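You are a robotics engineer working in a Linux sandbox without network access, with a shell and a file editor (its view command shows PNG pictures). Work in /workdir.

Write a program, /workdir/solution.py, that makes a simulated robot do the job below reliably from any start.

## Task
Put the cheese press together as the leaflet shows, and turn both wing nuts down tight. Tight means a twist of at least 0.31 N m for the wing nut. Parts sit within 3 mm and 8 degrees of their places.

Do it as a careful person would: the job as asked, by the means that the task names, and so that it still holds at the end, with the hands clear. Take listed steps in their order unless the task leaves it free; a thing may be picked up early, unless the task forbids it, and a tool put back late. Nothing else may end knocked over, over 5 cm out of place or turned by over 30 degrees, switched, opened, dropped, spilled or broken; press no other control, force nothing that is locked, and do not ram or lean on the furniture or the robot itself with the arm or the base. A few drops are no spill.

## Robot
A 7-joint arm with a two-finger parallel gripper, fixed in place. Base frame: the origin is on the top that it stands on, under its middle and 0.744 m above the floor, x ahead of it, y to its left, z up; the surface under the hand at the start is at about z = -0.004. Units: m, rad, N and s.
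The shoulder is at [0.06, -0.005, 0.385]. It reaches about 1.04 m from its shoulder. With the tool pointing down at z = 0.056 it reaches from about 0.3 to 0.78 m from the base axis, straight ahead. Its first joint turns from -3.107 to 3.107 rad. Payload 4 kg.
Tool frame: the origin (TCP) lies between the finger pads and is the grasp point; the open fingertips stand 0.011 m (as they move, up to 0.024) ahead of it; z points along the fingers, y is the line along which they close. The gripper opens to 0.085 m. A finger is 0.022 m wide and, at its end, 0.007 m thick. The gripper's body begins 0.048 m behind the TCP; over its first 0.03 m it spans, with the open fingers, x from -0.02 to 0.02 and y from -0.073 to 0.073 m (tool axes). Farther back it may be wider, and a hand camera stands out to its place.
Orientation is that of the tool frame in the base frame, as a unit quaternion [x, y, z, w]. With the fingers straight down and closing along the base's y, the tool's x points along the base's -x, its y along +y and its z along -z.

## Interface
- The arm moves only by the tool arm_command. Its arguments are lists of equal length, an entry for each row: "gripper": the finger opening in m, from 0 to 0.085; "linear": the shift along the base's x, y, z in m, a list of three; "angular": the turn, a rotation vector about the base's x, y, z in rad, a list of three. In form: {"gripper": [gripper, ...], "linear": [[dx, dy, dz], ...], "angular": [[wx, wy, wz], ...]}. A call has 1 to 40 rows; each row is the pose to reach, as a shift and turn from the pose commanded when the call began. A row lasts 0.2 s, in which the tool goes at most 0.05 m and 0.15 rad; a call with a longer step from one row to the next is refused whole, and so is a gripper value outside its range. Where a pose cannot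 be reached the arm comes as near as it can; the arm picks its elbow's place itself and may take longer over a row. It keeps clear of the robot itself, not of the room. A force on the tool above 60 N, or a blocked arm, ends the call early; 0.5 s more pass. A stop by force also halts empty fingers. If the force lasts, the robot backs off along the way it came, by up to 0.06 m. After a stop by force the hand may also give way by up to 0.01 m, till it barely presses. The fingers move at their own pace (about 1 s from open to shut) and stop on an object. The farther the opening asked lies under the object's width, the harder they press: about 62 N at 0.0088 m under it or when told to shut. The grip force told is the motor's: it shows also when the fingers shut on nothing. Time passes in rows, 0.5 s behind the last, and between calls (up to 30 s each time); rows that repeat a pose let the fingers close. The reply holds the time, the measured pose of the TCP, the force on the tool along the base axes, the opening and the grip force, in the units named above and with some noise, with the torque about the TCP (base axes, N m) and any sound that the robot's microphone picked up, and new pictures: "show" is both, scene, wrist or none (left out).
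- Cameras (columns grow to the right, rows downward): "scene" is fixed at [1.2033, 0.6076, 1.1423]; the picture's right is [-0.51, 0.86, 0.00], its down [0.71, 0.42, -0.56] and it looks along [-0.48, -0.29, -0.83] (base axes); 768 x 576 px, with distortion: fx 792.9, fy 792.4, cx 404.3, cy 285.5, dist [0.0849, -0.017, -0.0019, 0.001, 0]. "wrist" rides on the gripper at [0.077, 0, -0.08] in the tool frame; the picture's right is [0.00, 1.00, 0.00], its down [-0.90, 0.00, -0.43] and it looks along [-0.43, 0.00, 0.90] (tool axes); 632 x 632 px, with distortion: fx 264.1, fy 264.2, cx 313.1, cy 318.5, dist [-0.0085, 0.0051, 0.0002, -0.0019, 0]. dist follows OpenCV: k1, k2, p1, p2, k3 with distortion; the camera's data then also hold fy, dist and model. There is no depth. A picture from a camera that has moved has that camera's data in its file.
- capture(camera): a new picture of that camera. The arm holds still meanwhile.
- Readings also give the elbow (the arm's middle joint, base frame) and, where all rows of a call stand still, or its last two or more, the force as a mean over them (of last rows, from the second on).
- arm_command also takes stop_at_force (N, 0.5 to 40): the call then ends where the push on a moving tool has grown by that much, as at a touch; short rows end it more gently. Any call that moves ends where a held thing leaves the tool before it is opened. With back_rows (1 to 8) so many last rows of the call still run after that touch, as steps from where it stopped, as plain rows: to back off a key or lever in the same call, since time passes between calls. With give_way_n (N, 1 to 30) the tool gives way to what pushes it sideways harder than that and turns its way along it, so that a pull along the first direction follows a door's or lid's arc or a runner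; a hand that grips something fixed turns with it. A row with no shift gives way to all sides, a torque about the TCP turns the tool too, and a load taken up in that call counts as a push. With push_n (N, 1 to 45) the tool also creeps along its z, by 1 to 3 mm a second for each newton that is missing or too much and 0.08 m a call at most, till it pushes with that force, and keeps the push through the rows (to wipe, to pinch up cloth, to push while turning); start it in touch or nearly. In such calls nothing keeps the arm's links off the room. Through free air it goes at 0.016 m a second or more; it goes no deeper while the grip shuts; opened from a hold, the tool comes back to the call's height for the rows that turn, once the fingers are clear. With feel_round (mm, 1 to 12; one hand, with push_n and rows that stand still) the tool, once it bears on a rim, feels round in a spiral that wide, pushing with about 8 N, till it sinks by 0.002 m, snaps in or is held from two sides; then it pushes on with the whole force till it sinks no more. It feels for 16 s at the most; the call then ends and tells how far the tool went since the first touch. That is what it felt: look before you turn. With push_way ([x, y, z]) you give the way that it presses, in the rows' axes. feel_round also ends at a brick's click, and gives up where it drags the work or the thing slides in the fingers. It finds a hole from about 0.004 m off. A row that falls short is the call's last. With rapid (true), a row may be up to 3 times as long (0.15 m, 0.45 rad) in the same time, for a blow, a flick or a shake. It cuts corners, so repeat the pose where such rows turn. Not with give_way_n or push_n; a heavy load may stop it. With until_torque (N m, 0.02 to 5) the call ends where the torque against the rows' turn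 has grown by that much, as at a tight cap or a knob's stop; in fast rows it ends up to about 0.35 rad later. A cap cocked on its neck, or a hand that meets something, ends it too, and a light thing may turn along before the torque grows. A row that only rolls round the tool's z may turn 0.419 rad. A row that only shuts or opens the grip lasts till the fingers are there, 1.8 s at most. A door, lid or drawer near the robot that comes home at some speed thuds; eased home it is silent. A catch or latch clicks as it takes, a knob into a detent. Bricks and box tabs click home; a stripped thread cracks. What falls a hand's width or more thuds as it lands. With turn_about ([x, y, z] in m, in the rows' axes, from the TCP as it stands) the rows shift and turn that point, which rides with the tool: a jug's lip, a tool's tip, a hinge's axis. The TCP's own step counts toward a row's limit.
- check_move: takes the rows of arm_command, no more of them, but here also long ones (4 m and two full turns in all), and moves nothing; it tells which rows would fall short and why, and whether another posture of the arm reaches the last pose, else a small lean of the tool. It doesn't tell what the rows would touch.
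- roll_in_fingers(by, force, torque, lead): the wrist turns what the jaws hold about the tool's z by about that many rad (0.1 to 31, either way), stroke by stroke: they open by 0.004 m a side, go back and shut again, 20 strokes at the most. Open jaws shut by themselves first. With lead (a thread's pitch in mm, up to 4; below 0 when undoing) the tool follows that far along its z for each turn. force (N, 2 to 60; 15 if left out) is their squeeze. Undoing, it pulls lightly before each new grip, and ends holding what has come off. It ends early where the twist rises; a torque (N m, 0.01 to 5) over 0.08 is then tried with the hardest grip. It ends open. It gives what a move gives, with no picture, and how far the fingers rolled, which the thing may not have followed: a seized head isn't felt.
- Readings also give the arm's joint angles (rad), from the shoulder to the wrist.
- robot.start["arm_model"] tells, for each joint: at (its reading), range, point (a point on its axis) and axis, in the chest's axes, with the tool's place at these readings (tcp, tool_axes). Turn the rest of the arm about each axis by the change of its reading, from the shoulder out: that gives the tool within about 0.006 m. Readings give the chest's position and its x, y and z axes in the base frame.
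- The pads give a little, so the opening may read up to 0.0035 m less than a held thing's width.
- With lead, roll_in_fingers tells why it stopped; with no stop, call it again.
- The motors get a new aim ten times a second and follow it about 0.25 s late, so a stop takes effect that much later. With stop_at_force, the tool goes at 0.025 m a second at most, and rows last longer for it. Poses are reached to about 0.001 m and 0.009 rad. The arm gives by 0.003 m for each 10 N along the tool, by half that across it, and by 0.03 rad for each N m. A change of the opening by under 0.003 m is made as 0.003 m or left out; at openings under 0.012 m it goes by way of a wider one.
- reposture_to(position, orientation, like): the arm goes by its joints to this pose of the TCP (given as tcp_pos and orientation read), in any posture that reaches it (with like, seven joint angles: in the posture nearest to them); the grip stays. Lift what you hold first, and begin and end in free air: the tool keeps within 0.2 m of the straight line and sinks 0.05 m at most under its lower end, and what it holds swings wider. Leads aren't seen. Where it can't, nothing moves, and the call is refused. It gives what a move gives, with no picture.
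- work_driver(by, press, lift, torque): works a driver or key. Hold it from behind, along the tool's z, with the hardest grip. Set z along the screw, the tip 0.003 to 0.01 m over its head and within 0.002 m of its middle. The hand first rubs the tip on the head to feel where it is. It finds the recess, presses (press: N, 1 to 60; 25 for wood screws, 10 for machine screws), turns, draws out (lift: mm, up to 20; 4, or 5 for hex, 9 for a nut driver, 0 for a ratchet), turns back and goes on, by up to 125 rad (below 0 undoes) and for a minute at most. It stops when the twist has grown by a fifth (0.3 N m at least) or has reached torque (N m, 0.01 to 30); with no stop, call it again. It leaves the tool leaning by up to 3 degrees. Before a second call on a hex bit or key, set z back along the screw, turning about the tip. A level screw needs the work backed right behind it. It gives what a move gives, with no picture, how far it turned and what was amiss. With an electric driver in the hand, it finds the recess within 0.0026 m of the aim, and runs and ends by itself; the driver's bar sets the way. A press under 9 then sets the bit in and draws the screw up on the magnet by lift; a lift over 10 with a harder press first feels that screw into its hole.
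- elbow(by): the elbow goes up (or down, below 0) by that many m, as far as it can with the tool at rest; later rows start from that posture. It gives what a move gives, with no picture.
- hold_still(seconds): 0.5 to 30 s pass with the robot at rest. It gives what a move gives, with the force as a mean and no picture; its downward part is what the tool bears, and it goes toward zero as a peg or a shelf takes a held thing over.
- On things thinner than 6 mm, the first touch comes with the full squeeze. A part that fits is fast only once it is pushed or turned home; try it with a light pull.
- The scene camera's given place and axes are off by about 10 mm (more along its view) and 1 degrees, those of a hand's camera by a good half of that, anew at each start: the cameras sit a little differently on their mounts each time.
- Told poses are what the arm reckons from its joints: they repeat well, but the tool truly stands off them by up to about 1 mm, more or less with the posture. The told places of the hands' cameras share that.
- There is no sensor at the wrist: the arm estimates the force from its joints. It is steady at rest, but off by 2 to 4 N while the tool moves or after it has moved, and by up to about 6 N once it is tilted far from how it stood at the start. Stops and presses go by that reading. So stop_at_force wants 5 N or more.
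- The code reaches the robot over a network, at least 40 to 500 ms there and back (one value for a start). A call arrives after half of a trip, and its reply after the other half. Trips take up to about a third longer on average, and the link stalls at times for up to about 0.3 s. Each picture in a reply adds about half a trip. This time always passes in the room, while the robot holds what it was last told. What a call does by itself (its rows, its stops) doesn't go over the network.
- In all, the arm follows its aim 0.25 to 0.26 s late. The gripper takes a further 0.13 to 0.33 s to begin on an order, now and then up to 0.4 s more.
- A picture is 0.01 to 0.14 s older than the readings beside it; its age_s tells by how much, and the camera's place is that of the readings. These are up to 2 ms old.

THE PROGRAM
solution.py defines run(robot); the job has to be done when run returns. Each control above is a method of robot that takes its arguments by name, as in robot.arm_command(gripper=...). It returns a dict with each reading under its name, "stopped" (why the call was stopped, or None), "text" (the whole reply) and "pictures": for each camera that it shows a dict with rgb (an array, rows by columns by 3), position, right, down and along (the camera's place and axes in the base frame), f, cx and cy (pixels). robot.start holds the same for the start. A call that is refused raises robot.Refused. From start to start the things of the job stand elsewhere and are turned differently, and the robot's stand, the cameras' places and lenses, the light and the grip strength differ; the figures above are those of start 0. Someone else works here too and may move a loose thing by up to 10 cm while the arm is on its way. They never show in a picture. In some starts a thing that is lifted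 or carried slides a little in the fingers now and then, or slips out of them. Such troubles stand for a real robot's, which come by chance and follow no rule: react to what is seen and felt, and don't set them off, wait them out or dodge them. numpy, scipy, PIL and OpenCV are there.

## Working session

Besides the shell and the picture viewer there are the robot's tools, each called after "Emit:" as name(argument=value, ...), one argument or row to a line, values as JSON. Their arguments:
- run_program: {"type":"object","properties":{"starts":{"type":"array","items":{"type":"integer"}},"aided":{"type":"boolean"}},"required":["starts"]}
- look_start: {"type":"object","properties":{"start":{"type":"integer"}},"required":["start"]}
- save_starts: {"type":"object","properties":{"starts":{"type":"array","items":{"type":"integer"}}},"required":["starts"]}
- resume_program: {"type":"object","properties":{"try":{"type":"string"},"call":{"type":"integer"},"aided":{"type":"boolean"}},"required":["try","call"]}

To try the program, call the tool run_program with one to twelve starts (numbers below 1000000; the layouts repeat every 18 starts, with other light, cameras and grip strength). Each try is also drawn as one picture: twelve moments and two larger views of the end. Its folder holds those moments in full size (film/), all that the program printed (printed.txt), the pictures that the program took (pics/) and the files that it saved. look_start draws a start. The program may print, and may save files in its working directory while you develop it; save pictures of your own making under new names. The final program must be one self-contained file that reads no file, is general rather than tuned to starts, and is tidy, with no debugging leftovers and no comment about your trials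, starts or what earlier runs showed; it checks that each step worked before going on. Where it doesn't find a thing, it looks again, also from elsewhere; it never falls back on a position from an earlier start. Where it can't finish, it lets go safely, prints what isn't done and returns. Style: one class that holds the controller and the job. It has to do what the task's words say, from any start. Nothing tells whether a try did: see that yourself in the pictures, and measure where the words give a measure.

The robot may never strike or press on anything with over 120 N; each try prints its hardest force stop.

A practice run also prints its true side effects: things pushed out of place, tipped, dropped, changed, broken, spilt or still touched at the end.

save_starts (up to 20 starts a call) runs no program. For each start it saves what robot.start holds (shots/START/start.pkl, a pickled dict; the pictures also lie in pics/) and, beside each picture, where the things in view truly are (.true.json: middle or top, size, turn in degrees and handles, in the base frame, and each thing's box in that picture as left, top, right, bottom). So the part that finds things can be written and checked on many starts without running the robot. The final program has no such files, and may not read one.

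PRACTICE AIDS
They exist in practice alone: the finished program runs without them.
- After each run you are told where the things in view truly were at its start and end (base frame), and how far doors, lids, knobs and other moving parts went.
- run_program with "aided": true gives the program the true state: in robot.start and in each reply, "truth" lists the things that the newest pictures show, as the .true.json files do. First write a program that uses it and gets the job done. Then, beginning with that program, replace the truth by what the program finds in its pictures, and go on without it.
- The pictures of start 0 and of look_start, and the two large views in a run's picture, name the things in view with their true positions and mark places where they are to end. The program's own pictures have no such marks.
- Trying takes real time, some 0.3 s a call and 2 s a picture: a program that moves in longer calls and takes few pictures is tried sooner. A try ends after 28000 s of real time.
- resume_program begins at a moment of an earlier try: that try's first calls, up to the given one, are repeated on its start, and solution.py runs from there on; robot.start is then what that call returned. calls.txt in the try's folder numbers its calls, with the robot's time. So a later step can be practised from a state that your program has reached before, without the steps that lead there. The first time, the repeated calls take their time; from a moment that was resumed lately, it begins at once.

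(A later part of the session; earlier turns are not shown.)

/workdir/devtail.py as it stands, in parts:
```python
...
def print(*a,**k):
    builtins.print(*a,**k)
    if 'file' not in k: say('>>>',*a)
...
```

Emit:
run_program(
  starts=[144,145,146,147,148,149,150,151],
)

```text
start 144: the program ran to its end; ended at 1963 s after 835 calls; force stops 0; side effects: none; picture: runs/065_start144/film.png
truly, at the start (base frame, m): cheese press stand middle [0.442, 0.228, 0.096], turned -179.0 degrees; whey pan middle [0.642, 0.275, 0.006], turned 91.0 degrees; cheese mould middle [0.643, 0.135, 0.03], turned 1.0 degrees; follower disc middle [0.763, 0.156, 0.021], turned 91.0 degrees; pusher block middle [0.759, 0.311, 0.038], turned -40.0 degrees; pressure bar middle [0.88, 0.214, 0.005], turned 80.0 degrees; top bar middle [0.768, 0.028, 0.001], turned -11.0 degrees; coil spring middle [0.492, 0.088, 0.015], turned 147.0 degrees; thrust collar middle [0.603, 0.053, 0.0], turned 53.0 degrees; coil spring middle [0.783, 0.096, 0.015], turned -89.0 degrees; thrust collar middle [0.642, 0.275, 0.004], turned 91.0 degrees; wing nut middle [0.733, 0.096, 0.007], turned 1.0 degrees; wing nut middle [0.752, 0.217, 0.007], turned 179.0 degrees; cheese press leaflet middle [0.442, -0.078, 0.124], turned 180.0 degrees
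truly, at the end (base frame, m): cheese press stand middle [0.445, 0.235, 0.096], turned 177.0 degrees; whey pan middle [0.445, 0.236, 0.034], turned 88.0 degrees; cheese mould middle [0.445, 0.236, 0.062], turned 12.0 degrees; follower disc middle [0.445, 0.235, 0.057], turned 163.0 degrees; pusher block middle [0.445, 0.235, 0.082], turned 2.0 degrees; pressure bar middle [0.445, 0.236, 0.123], turned 177.0 degrees; top bar middle [0.445, 0.235, 0.174], turned -3.0 degrees; coil spring middle [0.534, 0.231, 0.151], turned 172.0 degrees; thrust collar middle [0.356, 0.239, 0.183], turned -47.0 degrees; coil spring middle [0.356, 0.239, 0.15], turned -64.0 degrees; thrust collar middle [0.534, 0.23, 0.183], turned 146.0 degrees; wing nut middle [0.355, 0.24, 0.198], turned 80.0 degrees; wing nut middle [0.534, 0.231, 0.198], turned -78.0 degrees; cheese press leaflet middle [0.442, -0.078, 0.124], turned 180.0 degrees
The press is put together, and both wing nuts are tight.

start 145: the program ran to its end; ended at 2009 s after 824 calls; force stops 0; side effects: none; picture: runs/065_start145/film.png
truly, at the start (base frame, m): cheese press stand middle [0.397, 0.08, 0.1], turned -180.0 degrees; whey pan middle [0.597, 0.125, 0.005], turned -180.0 degrees; cheese mould middle [0.597, -0.015, 0.03], turned 0.0 degrees; follower disc middle [0.717, 0.006, 0.021], turned -180.0 degrees; pusher block middle [0.713, 0.098, 0.039], turned -92.0 degrees; pressure bar middle [0.831, 0.056, 0.004], turned -90.0 degrees; top bar middle [0.772, -0.116, 0.0], turned 6.0 degrees; coil spring middle [0.5, -0.025, 0.014], turned -170.0 degrees; thrust collar middle [0.767, 0.076, -0.001], turned 90.0 degrees; coil spring middle [0.765, -0.058, 0.014], turned -90.0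 degrees; thrust collar middle [0.597, 0.125, 0.003], turned 90.0 degrees; wing nut middle [0.688, -0.054, 0.007], turned 0.0 degrees; wing nut middle [0.757, 0.164, 0.002], turned 167.0 degrees
truly, at the end (base frame, m): cheese press stand middle [0.397, 0.08, 0.1], turned 180.0 degrees; whey pan middle [0.397, 0.08, 0.035], turned -180.0 degrees; cheese mould middle [0.397, 0.08, 0.064], turned 30.0 degrees; follower disc middle [0.396, 0.08, 0.059], turned 165.0 degrees; pusher block middle [0.396, 0.08, 0.085], turned -62.0 degrees; pressure bar middle [0.396, 0.08, 0.129], turned -180.0 degrees; top bar middle [0.398, 0.08, 0.182], turned 0.0 degrees; coil spring middle [0.491, 0.08, 0.157], turned -64.0 degrees; thrust collar middle [0.304, 0.08, 0.191], turned 89.0 degrees; coil spring middle [0.304, 0.08, 0.157], turned -15.0 degrees; thrust collar middle [0.492, 0.08, 0.191], turned 98.0 degrees; wing nut middle [0.491, 0.08, 0.207], turned 13.0 degrees; wing nut middle [0.303, 0.08, 0.208], turned 120.0 degrees; cheese press leaflet middle [0.399, -0.219, 0.122], turned -174.0 degrees
The press is put together, and both wing nuts are tight.

start 146: the program ran to its end; ended at 2524 s after 1069 calls; force stops 0; side effects: none; picture: runs/065_start146/film.png
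truly, at the start (base frame, m): cheese press stand middle [0.358, 0.109, 0.095], turned -130.0 degrees; whey pan middle [0.452, 0.291, 0.006], turned 140.0 degrees; cheese mould middle [0.563, 0.121, 0.03], turned 50.0 degrees; follower disc middle [0.621, 0.306, 0.021], turned -130.0 degrees; pusher block middle [0.496, 0.403, 0.038], turned -46.0 degrees; pressure bar middle [0.648, 0.407, 0.005], turned 142.0 degrees; top bar middle [0.727, 0.239, 0.001], turned 34.0 degrees; coil spring middle [0.572, 0.209, 0.015], turned -146.0 degrees; thrust collar middle [0.572, 0.364, 0.001], turned 132.0 degrees; coil spring middle [0.541, 0.429, 0.015], turned -121.0 degrees; thrust collar middle [0.452, 0.291, 0.005], turned 140.0 degrees; wing nut middle [0.648, 0.244, 0.008], turned 50.0 degrees; wing nut middle [0.506, 0.191, 0.004], turned -14.0 degrees
truly, at the end (base frame, m): cheese press stand middle [0.353, 0.118, 0.095], turned -136.0 degrees; whey pan middle [0.354, 0.118, 0.034], turned 124.0 degrees; cheese mould middle [0.353, 0.118, 0.062], turned 123.0 degrees; follower disc middle [0.352, 0.118, 0.056], turned -118.0 degrees; pusher block middle [0.352, 0.118, 0.081], turned -78.0 degrees; pressure bar middle [0.353, 0.118, 0.122], turned -136.0 degrees; top bar middle [0.353, 0.119, 0.171], turned 44.0 degrees; coil spring middle [0.416, 0.18, 0.148], turned -146.0 degrees; thrust collar middle [0.29, 0.057, 0.18], turned 146.0 degrees; coil spring middle [0.29, 0.057, 0.148], turned -148.0 degrees; thrust collar middle [0.416, 0.18, 0.18], turned 165.0 degrees; wing nut middle [0.416, 0.18, 0.195], turned -59.0 degrees; wing nut middle [0.29, 0.057, 0.196], turned -152.0 degrees; cheese press leaflet middle [0.592, -0.087, 0.129], turned -130.0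 degrees
Setback: the pressure bar slipped out of the fingers.
Setback: the nut slipped out of the fingers.
Setback: the nut slipped out of the fingers.
Setback: the nut slipped out of the fingers.
Setback: the nut slipped out of the fingers.
Setback: the nut slipped out of the fingers.
The press is put together, and both wing nuts are tight.

start 147: the program ran to its end; ended at 1913 s after 777 calls; force stops 0; side effects: none; picture: runs/065_start147/film.png
truly, at the start (base frame, m): cheese press stand middle [0.392, 0.077, 0.095], turned -180.0 degrees; whey pan middle [0.592, 0.123, 0.002], turned 90.0 degrees; cheese mould middle [0.601, -0.012, 0.027], turned 1.0 degrees; follower disc middle [0.712, 0.003, 0.018], turned -180.0 degrees; pusher block middle [0.692, 0.103, 0.035], turned -90.0 degrees; pressure bar middle [0.802, 0.053, 0.001], turned 90.0 degrees; top bar middle [0.706, -0.123, -0.003], turned 8.0 degrees; coil spring middle [0.483, -0.081, 0.011], turned -149.0 degrees; thrust collar middle [0.762, 0.073, -0.004], turned 90.0 degrees; coil spring middle [0.728, -0.065, 0.011], turned -68.0 degrees; thrust collar middle [0.592, 0.123, 0.0], turned 90.0 degrees; wing nut middle [0.697, 0.159, -0.001], turned 15.0 degrees; wing nut middle [0.702, 0.063, 0.004], turned -180.0 degrees; cheese press leaflet middle [0.37, -0.232, 0.117], turned 176.0 degrees
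truly, at the end (base frame, m): cheese press stand middle [0.391, 0.077, 0.095], turned 180.0 degrees; whey pan middle [0.391, 0.077, 0.032], turned 75.0 degrees; cheese mould middle [0.391, 0.077, 0.06], turned 30.0 degrees; follower disc middle [0.391, 0.077, 0.055], turned -120.0 degrees; pusher block middle [0.391, 0.076, 0.081], turned -45.0 degrees; pressure bar middle [0.391, 0.076, 0.124], turned 0.0 degrees; top bar middle [0.392, 0.076, 0.176], turned -1.0 degrees; coil spring middle [0.484, 0.076, 0.152], turned -133.0 degrees; thrust collar middle [0.298, 0.077, 0.186], turned 74.0 degrees; coil spring middle [0.298, 0.077, 0.152], turned 20.0 degrees; thrust collar middle [0.484, 0.076, 0.185], turned 67.0 degrees; wing nut middle [0.484, 0.076, 0.201], turned -51.0 degrees; wing nut middle [0.298, 0.077, 0.202], turned -36.0 degrees; cheese press leaflet middle [0.37, -0.232, 0.117], turned 176.0 degrees
The press is put together, and both wing nuts are tight.

start 148: the program ran to its end; ended at 1631 s after 710 calls; force stops 0; side effects: none; picture: runs/065_start148/film.png
truly, at the start (base frame, m): cheese press stand middle [0.312, 0.209, 0.099], turned -141.0 degrees; whey pan middle [0.44, 0.369, 0.006], turned -141.0 degrees; cheese mould middle [0.528, 0.26, 0.032], turned 39.0 degrees; follower disc middle [0.609, 0.351, 0.022], turned -141.0 degrees; pusher block middle [0.531, 0.416, 0.04], turned -141.0 degrees; pressure bar middle [0.608, 0.518, 0.005], turned -49.0 degrees; top bar middle [0.719, 0.275, 0.002], turned 55.0 degrees; coil spring middle [0.594, 0.435, 0.016], turned -18.0 degrees; thrust collar middle [0.511, 0.478, 0.001], turned -117.0 degrees; coil spring middle [0.556, 0.493, 0.016], turned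 11.0 degrees; thrust collar middle [0.44, 0.369, 0.005], turned 129.0 degrees; wing nut middle [0.623, 0.285, 0.008], turned 39.0 degrees; wing nut middle [0.564, 0.391, 0.008], turned -141.0 degrees; cheese press leaflet middle [0.512, -0.03, 0.127], turned -142.0 degrees
truly, at the end (base frame, m): cheese press stand middle [0.309, 0.212, 0.099], turned -141.0 degrees; whey pan middle [0.309, 0.212, 0.036], turned -147.0 degrees; cheese mould middle [0.309, 0.212, 0.065], turned 77.0 degrees; follower disc middle [0.309, 0.211, 0.059], turned -43.0 degrees; pusher block middle [0.309, 0.212, 0.085], turned -104.0 degrees; pressure bar middle [0.309, 0.211, 0.128], turned -141.0 degrees; top bar middle [0.309, 0.212, 0.18], turned 39.0 degrees; coil spring middle [0.38, 0.269, 0.156], turned -39.0 degrees; thrust collar middle [0.237, 0.154, 0.189], turned -114.0 degrees; coil spring middle [0.237, 0.154, 0.156], turned 40.0 degrees; thrust collar middle [0.38, 0.27, 0.189], turned 132.0 degrees; wing nut middle [0.238, 0.154, 0.205], turned 85.0 degrees; wing nut middle [0.381, 0.27, 0.205], turned -89.0 degrees; cheese press leaflet middle [0.512, -0.03, 0.127], turned -142.0 degrees
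The press is put together, and both wing nuts are tight.

start 149: the program ran to its end; ended at 1606 s after 761 calls; force stops 0; side effects: none; picture: runs/065_start149/film.png
truly, at the start (base frame, m): cheese press stand middle [0.414, 0.027, 0.093], turned 175.0 degrees; whey pan middle [0.618, 0.055, 0.004], turned 175.0 degrees; cheese mould middle [0.598, -0.074, 0.028], turned -2.0 degrees; follower disc middle [0.727, -0.075, 0.019], turned 175.0 degrees; pusher block middle [0.732, 0.095, 0.036], turned -149.0 degrees; pressure bar middle [0.825, -0.023, 0.003], turned 87.0 degrees; top bar middle [0.819, -0.198, 0.0], turned -4.0 degrees; coil spring middle [0.443, -0.105, 0.013], turned 138.0 degrees; thrust collar middle [0.629, -0.189, -0.001], turned 11.0 degrees; coil spring middle [0.768, 0.028, 0.013], turned 150.0 degrees; thrust collar middle [0.618, 0.055, 0.003], turned 85.0 degrees; wing nut middle [0.703, -0.137, 0.006], turned -10.0 degrees; wing nut middle [0.729, -0.013, 0.006], turned 177.0 degrees
truly, at the end (base frame, m): cheese press stand middle [0.42, 0.033, 0.093], turned 172.0 degrees; whey pan middle [0.42, 0.033, 0.033], turned 152.0 degrees; cheese mould middle [0.42, 0.032, 0.06], turned 22.0 degrees; follower disc middle [0.421, 0.032, 0.055], turned -148.0 degrees; pusher block middle [0.42, 0.032, 0.08], turned -97.0 degrees; pressure bar middle [0.42, 0.032, 0.12], turned -8.0 degrees; top bar middle [0.42, 0.032, 0.17], turned -8.0 degrees; coil spring middle [0.333, 0.044, 0.146], turned 177.0 degrees; thrust collar middle [0.507, 0.02, 0.179], turned -27.0 degrees; coil spring middle [0.507, 0.02, 0.147], turned 82.0 degrees; thrust collar middle [0.332, 0.044, 0.178], turned 113.0 degrees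; wing nut middle [0.507, 0.02, 0.194], turned 63.0 degrees; wing nut middle [0.333, 0.045, 0.193], turned -66.0 degrees; cheese press leaflet middle [0.361, -0.257, 0.118], turned 171.0 degrees
The press is put together, and both wing nuts are tight.

start 150: the program ran to its end; ended at 1815 s after 790 calls; force stops 0; side effects: none; picture: runs/065_start150/film.png
truly, at the start (base frame, m): cheese press stand middle [0.405, 0.217, 0.092], turned -177.0 degrees; whey pan middle [0.602, 0.274, 0.0], turned -177.0 degrees; cheese mould middle [0.608, 0.134, 0.025], turned 3.0 degrees; follower disc middle [0.727, 0.159, 0.016], turned -177.0 degrees; pusher block middle [0.714, 0.309, 0.033], turned -61.0 degrees; pressure bar middle [0.844, 0.227, -0.001], turned 79.0 degrees; top bar middle [0.785, 0.049, -0.005], turned 10.0 degrees; coil spring middle [0.697, 0.23, 0.01], turned -74.0 degrees; thrust collar middle [0.75, 0.241, -0.005], turned 108.0 degrees; coil spring middle [0.481, 0.111, 0.01], turned 163.0 degrees; thrust collar middle [0.602, 0.274, -0.001], turned 93.0 degrees; wing nut middle [0.7, 0.098, 0.002], turned 3.0 degrees; wing nut middle [0.373, 0.052, -0.002], turned -19.0 degrees; cheese press leaflet middle [0.437, -0.085, 0.114], turned -177.0 degrees
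truly, at the end (base frame, m): cheese press stand middle [0.405, 0.218, 0.092], turned -178.0 degrees; whey pan middle [0.404, 0.219, 0.03], turned -176.0 degrees; cheese mould middle [0.405, 0.218, 0.058], turned 20.0 degrees; follower disc middle [0.406, 0.218, 0.053], turned -175.0 degrees; pusher block middle [0.406, 0.218, 0.078], turned -58.0 degrees; pressure bar middle [0.405, 0.218, 0.12], turned 2.0 degrees; top bar middle [0.405, 0.217, 0.172], turned 2.0 degrees; coil spring middle [0.314, 0.215, 0.148], turned -43.0 degrees; thrust collar middle [0.314, 0.215, 0.181], turned 94.0 degrees; coil spring middle [0.496, 0.22, 0.148], turned -76.0 degrees; thrust collar middle [0.496, 0.22, 0.181], turned 80.0 degrees; wing nut middle [0.314, 0.215, 0.197], turned -19.0 degrees; wing nut middle [0.496, 0.221, 0.197], turned 75.0 degrees; cheese press leaflet middle [0.437, -0.085, 0.114], turned -177.0 degrees
The press is put together, and both wing nuts are tight.

start 151: the program ran to its end; ended at 1973 s after 869 calls; force stops 0; side effects: none; picture: runs/065_start151/film.png
truly, at the start (base frame, m): cheese press stand middle [0.557, -0.17, 0.1], turned -42.0 degrees; whey pan middle [0.378, -0.07, 0.004], turned -42.0 degrees; cheese mould middle [0.47, 0.031, 0.03], turned 142.0 degrees; follower disc middle [0.368, 0.099, 0.021], turned -42.0 degrees; pusher block middle [0.294, 0.025, 0.039], turned 36.0 degrees; pressure bar middle [0.298, 0.199, 0.003], turned -139.0 degrees; top bar middle [0.509, 0.296, -0.001], turned -38.0 degrees; coil spring middle [0.223, 0.07, 0.014], turned 65.0 degrees; thrust collar middle [0.258, -0.029, -0.001], turned 15.0 degrees; coil spring middle [0.583, 0.058, 0.014], turned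 103.0 degrees; thrust collar middle [0.378, -0.07, 0.003], turned -132.0 degrees; wing nut middle [0.406, 0.165, 0.006], turned 142.0 degrees; wing nut middle [0.711, -0.107, 0.002], turned -142.0 degrees
truly, at the end (base frame, m): cheese press stand middle [0.558, -0.167, 0.1], turned -41.0 degrees; whey pan middle [0.559, -0.167, 0.035], turned -53.0 degrees; cheese mould middle [0.559, -0.166, 0.064], turned 116.0 degrees; follower disc middle [0.558, -0.166, 0.059], turned -53.0 degrees; pusher block middle [0.559, -0.166, 0.085], turned 40.0 degrees; pressure bar middle [0.559, -0.167, 0.129], turned 139.0 degrees; top bar middle [0.559, -0.167, 0.182], turned 139.0 degrees; coil spring middle [0.63, -0.229, 0.157], turned -51.0 degrees; thrust collar middle [0.63, -0.229, 0.191], turned -51.0 degrees; coil spring middle [0.487, -0.105, 0.158], turned 107.0 degrees; thrust collar middle [0.487, -0.105, 0.192], turned -138.0 degrees; wing nut middle [0.487, -0.105, 0.208], turned -160.0 degrees; wing nut middle [0.63, -0.229, 0.208], turned 79.0 degrees; cheese press leaflet middle [0.772, 0.075, 0.117], turned -42.0 degrees
Setback: the top bar slipped out of the fingers.
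Setback: the fingers missed the collar.
Setback: the nut slipped out of the fingers.
The press is put together, and both wing nuts are tight.
```

```bash
cd /workdir && cmp solution.py /tmp/final_b.py && echo identical && wc -l solution.py && python3 -c "import ast;t=ast.parse(open('solution.py').read());print([(type(n).__name__,n.name) for n in t.body if isinstance(n,(ast.ClassDef,ast.FunctionDef))])" && grep -nE "open\(|truth|imwrite|pickle|\.load\(|imread" solution.py; ls -d */ | head -30; ls -d */06[45]* 2>/dev/null | head -40
```

```text
identical
1924 solution.py
[('FunctionDef', 'norm'), ('FunctionDef', 'unit'), ('FunctionDef', 'wrap'), ('FunctionDef', 'rot'), ('FunctionDef', 'rotvec'), ('FunctionDef', 'heading'), ('FunctionDef', 'bearing'), ('FunctionDef', 'at_height'), ('FunctionDef', 'flat'), ('FunctionDef', 'pointing_down'), ('FunctionDef', 'tilt_of'), ('FunctionDef', 'edge_rows'), ('FunctionDef', 'ring'), ('FunctionDef', 'flank'), ('FunctionDef', 'segment'), ('FunctionDef', 'slab'), ('FunctionDef', 'wings'), ('FunctionDef', 'rods'), ('FunctionDef', 'holes'), ('FunctionDef', 'kind'), ('FunctionDef', 'make_part'), ('FunctionDef', 'posed'), ('FunctionDef', 'outline'), ('FunctionDef', 'points_of'), ('FunctionDef', 'bottom_of'), ('FunctionDef', 'resting'), ('FunctionDef', 'middle_of'), ('FunctionDef', 'is_upright'), ('FunctionDef', 'is_bar'), ('FunctionDef', 'has_heading'), ('FunctionDef', 'fingertip'), ('FunctionDef', 'told_pose'), ('FunctionDef', 'make_view'), ('FunctionDef', 'mounted'), ('FunctionDef', 'remount'), ('FunctionDef', 'beside_gripper'), ('FunctionDef', 'hide'), ('FunctionDef', 'project'), ('FunctionDef', 'sample'), ('FunctionDef', 'tones'), ('FunctionDef', 'gradient_tensor'), ('FunctionDef', 'level_warp'), ('FunctionDef', 'landmarks'), ('FunctionDef',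 'matched_rays'), ('FunctionDef', 'ray_misses'), ('FunctionDef', 'solve_mount'), ('FunctionDef', 'triangulated'), ('FunctionDef', 'channel_of'), ('FunctionDef', 'visible_edges'), ('FunctionDef', 'slope_across'), ('FunctionDef', 'edge_offsets'), ('FunctionDef', 'fit'), ('FunctionDef', 'support'), ('FunctionDef', 'make_map'), ('FunctionDef', 'edge_level'), ('FunctionDef', 'candidates'), ('FunctionDef', 'solid'), ('FunctionDef', 'top_of'), ('FunctionDef', 'top_face'), ('FunctionDef', 'robot_foot'), ('FunctionDef', 'solids_of'), ('FunctionDef', 'distance'), ('FunctionDef', 'hand_spheres'), ('FunctionDef', 'clearance'), ('FunctionDef', 'wrist_of'), ('FunctionDef', 'elbow_of'), ('FunctionDef', 'roll_of'), ('FunctionDef', 'wrist_bend'), ('FunctionDef', 'reachable'), ('FunctionDef', 'strain'), ('FunctionDef', 'within_reach'), ('FunctionDef', 'line_between'), ('FunctionDef', 'swing_between'), ('FunctionDef', 'leaflet_solid'), ('FunctionDef', 'likeliest'), ('FunctionDef', 'best_views'), ('FunctionDef', 'refit'), ('FunctionDef', 'round_about'), ('FunctionDef', 'upright_nut'), ('FunctionDef', 'find_stand'), ('FunctionDef', 'is_taken'), ('FunctionDef', 'sightings'), ('FunctionDef', 'count_places'), ('FunctionDef', 'strays'), ('FunctionDef', 'grip'), ('FunctionDef', 'tool_pose'), ('FunctionDef', 'part_pose'), ('FunctionDef', 'taken_at'), ('FunctionDef', 'make_hold'), ('FunctionDef', 'turning_holds'), ('FunctionDef', 'either_way'), ('FunctionDef', 'righting_tilt'), ('FunctionDef', 'holds'), ('FunctionDef', 'holds_on_edge'), ('FunctionDef', 'holds_by_the_ends'), ('FunctionDef', 'rake'), ('FunctionDef', 'rakes'), ('FunctionDef', 'started_nut'), ('ClassDef', 'CheesePress'), ('FunctionDef', 'run')]
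__pycache__/
pics/
runs/
shots/
src/
start0/
v/
runs/064_start136
runs/064_start137
runs/064_start138
runs/064_start139
runs/064_start140
runs/064_start141
runs/064_start142
runs/064_start143
runs/065_start144
runs/065_start145
runs/065_start146
runs/065_start147
runs/065_start148
runs/065_start149
runs/065_start150
runs/065_start151
```

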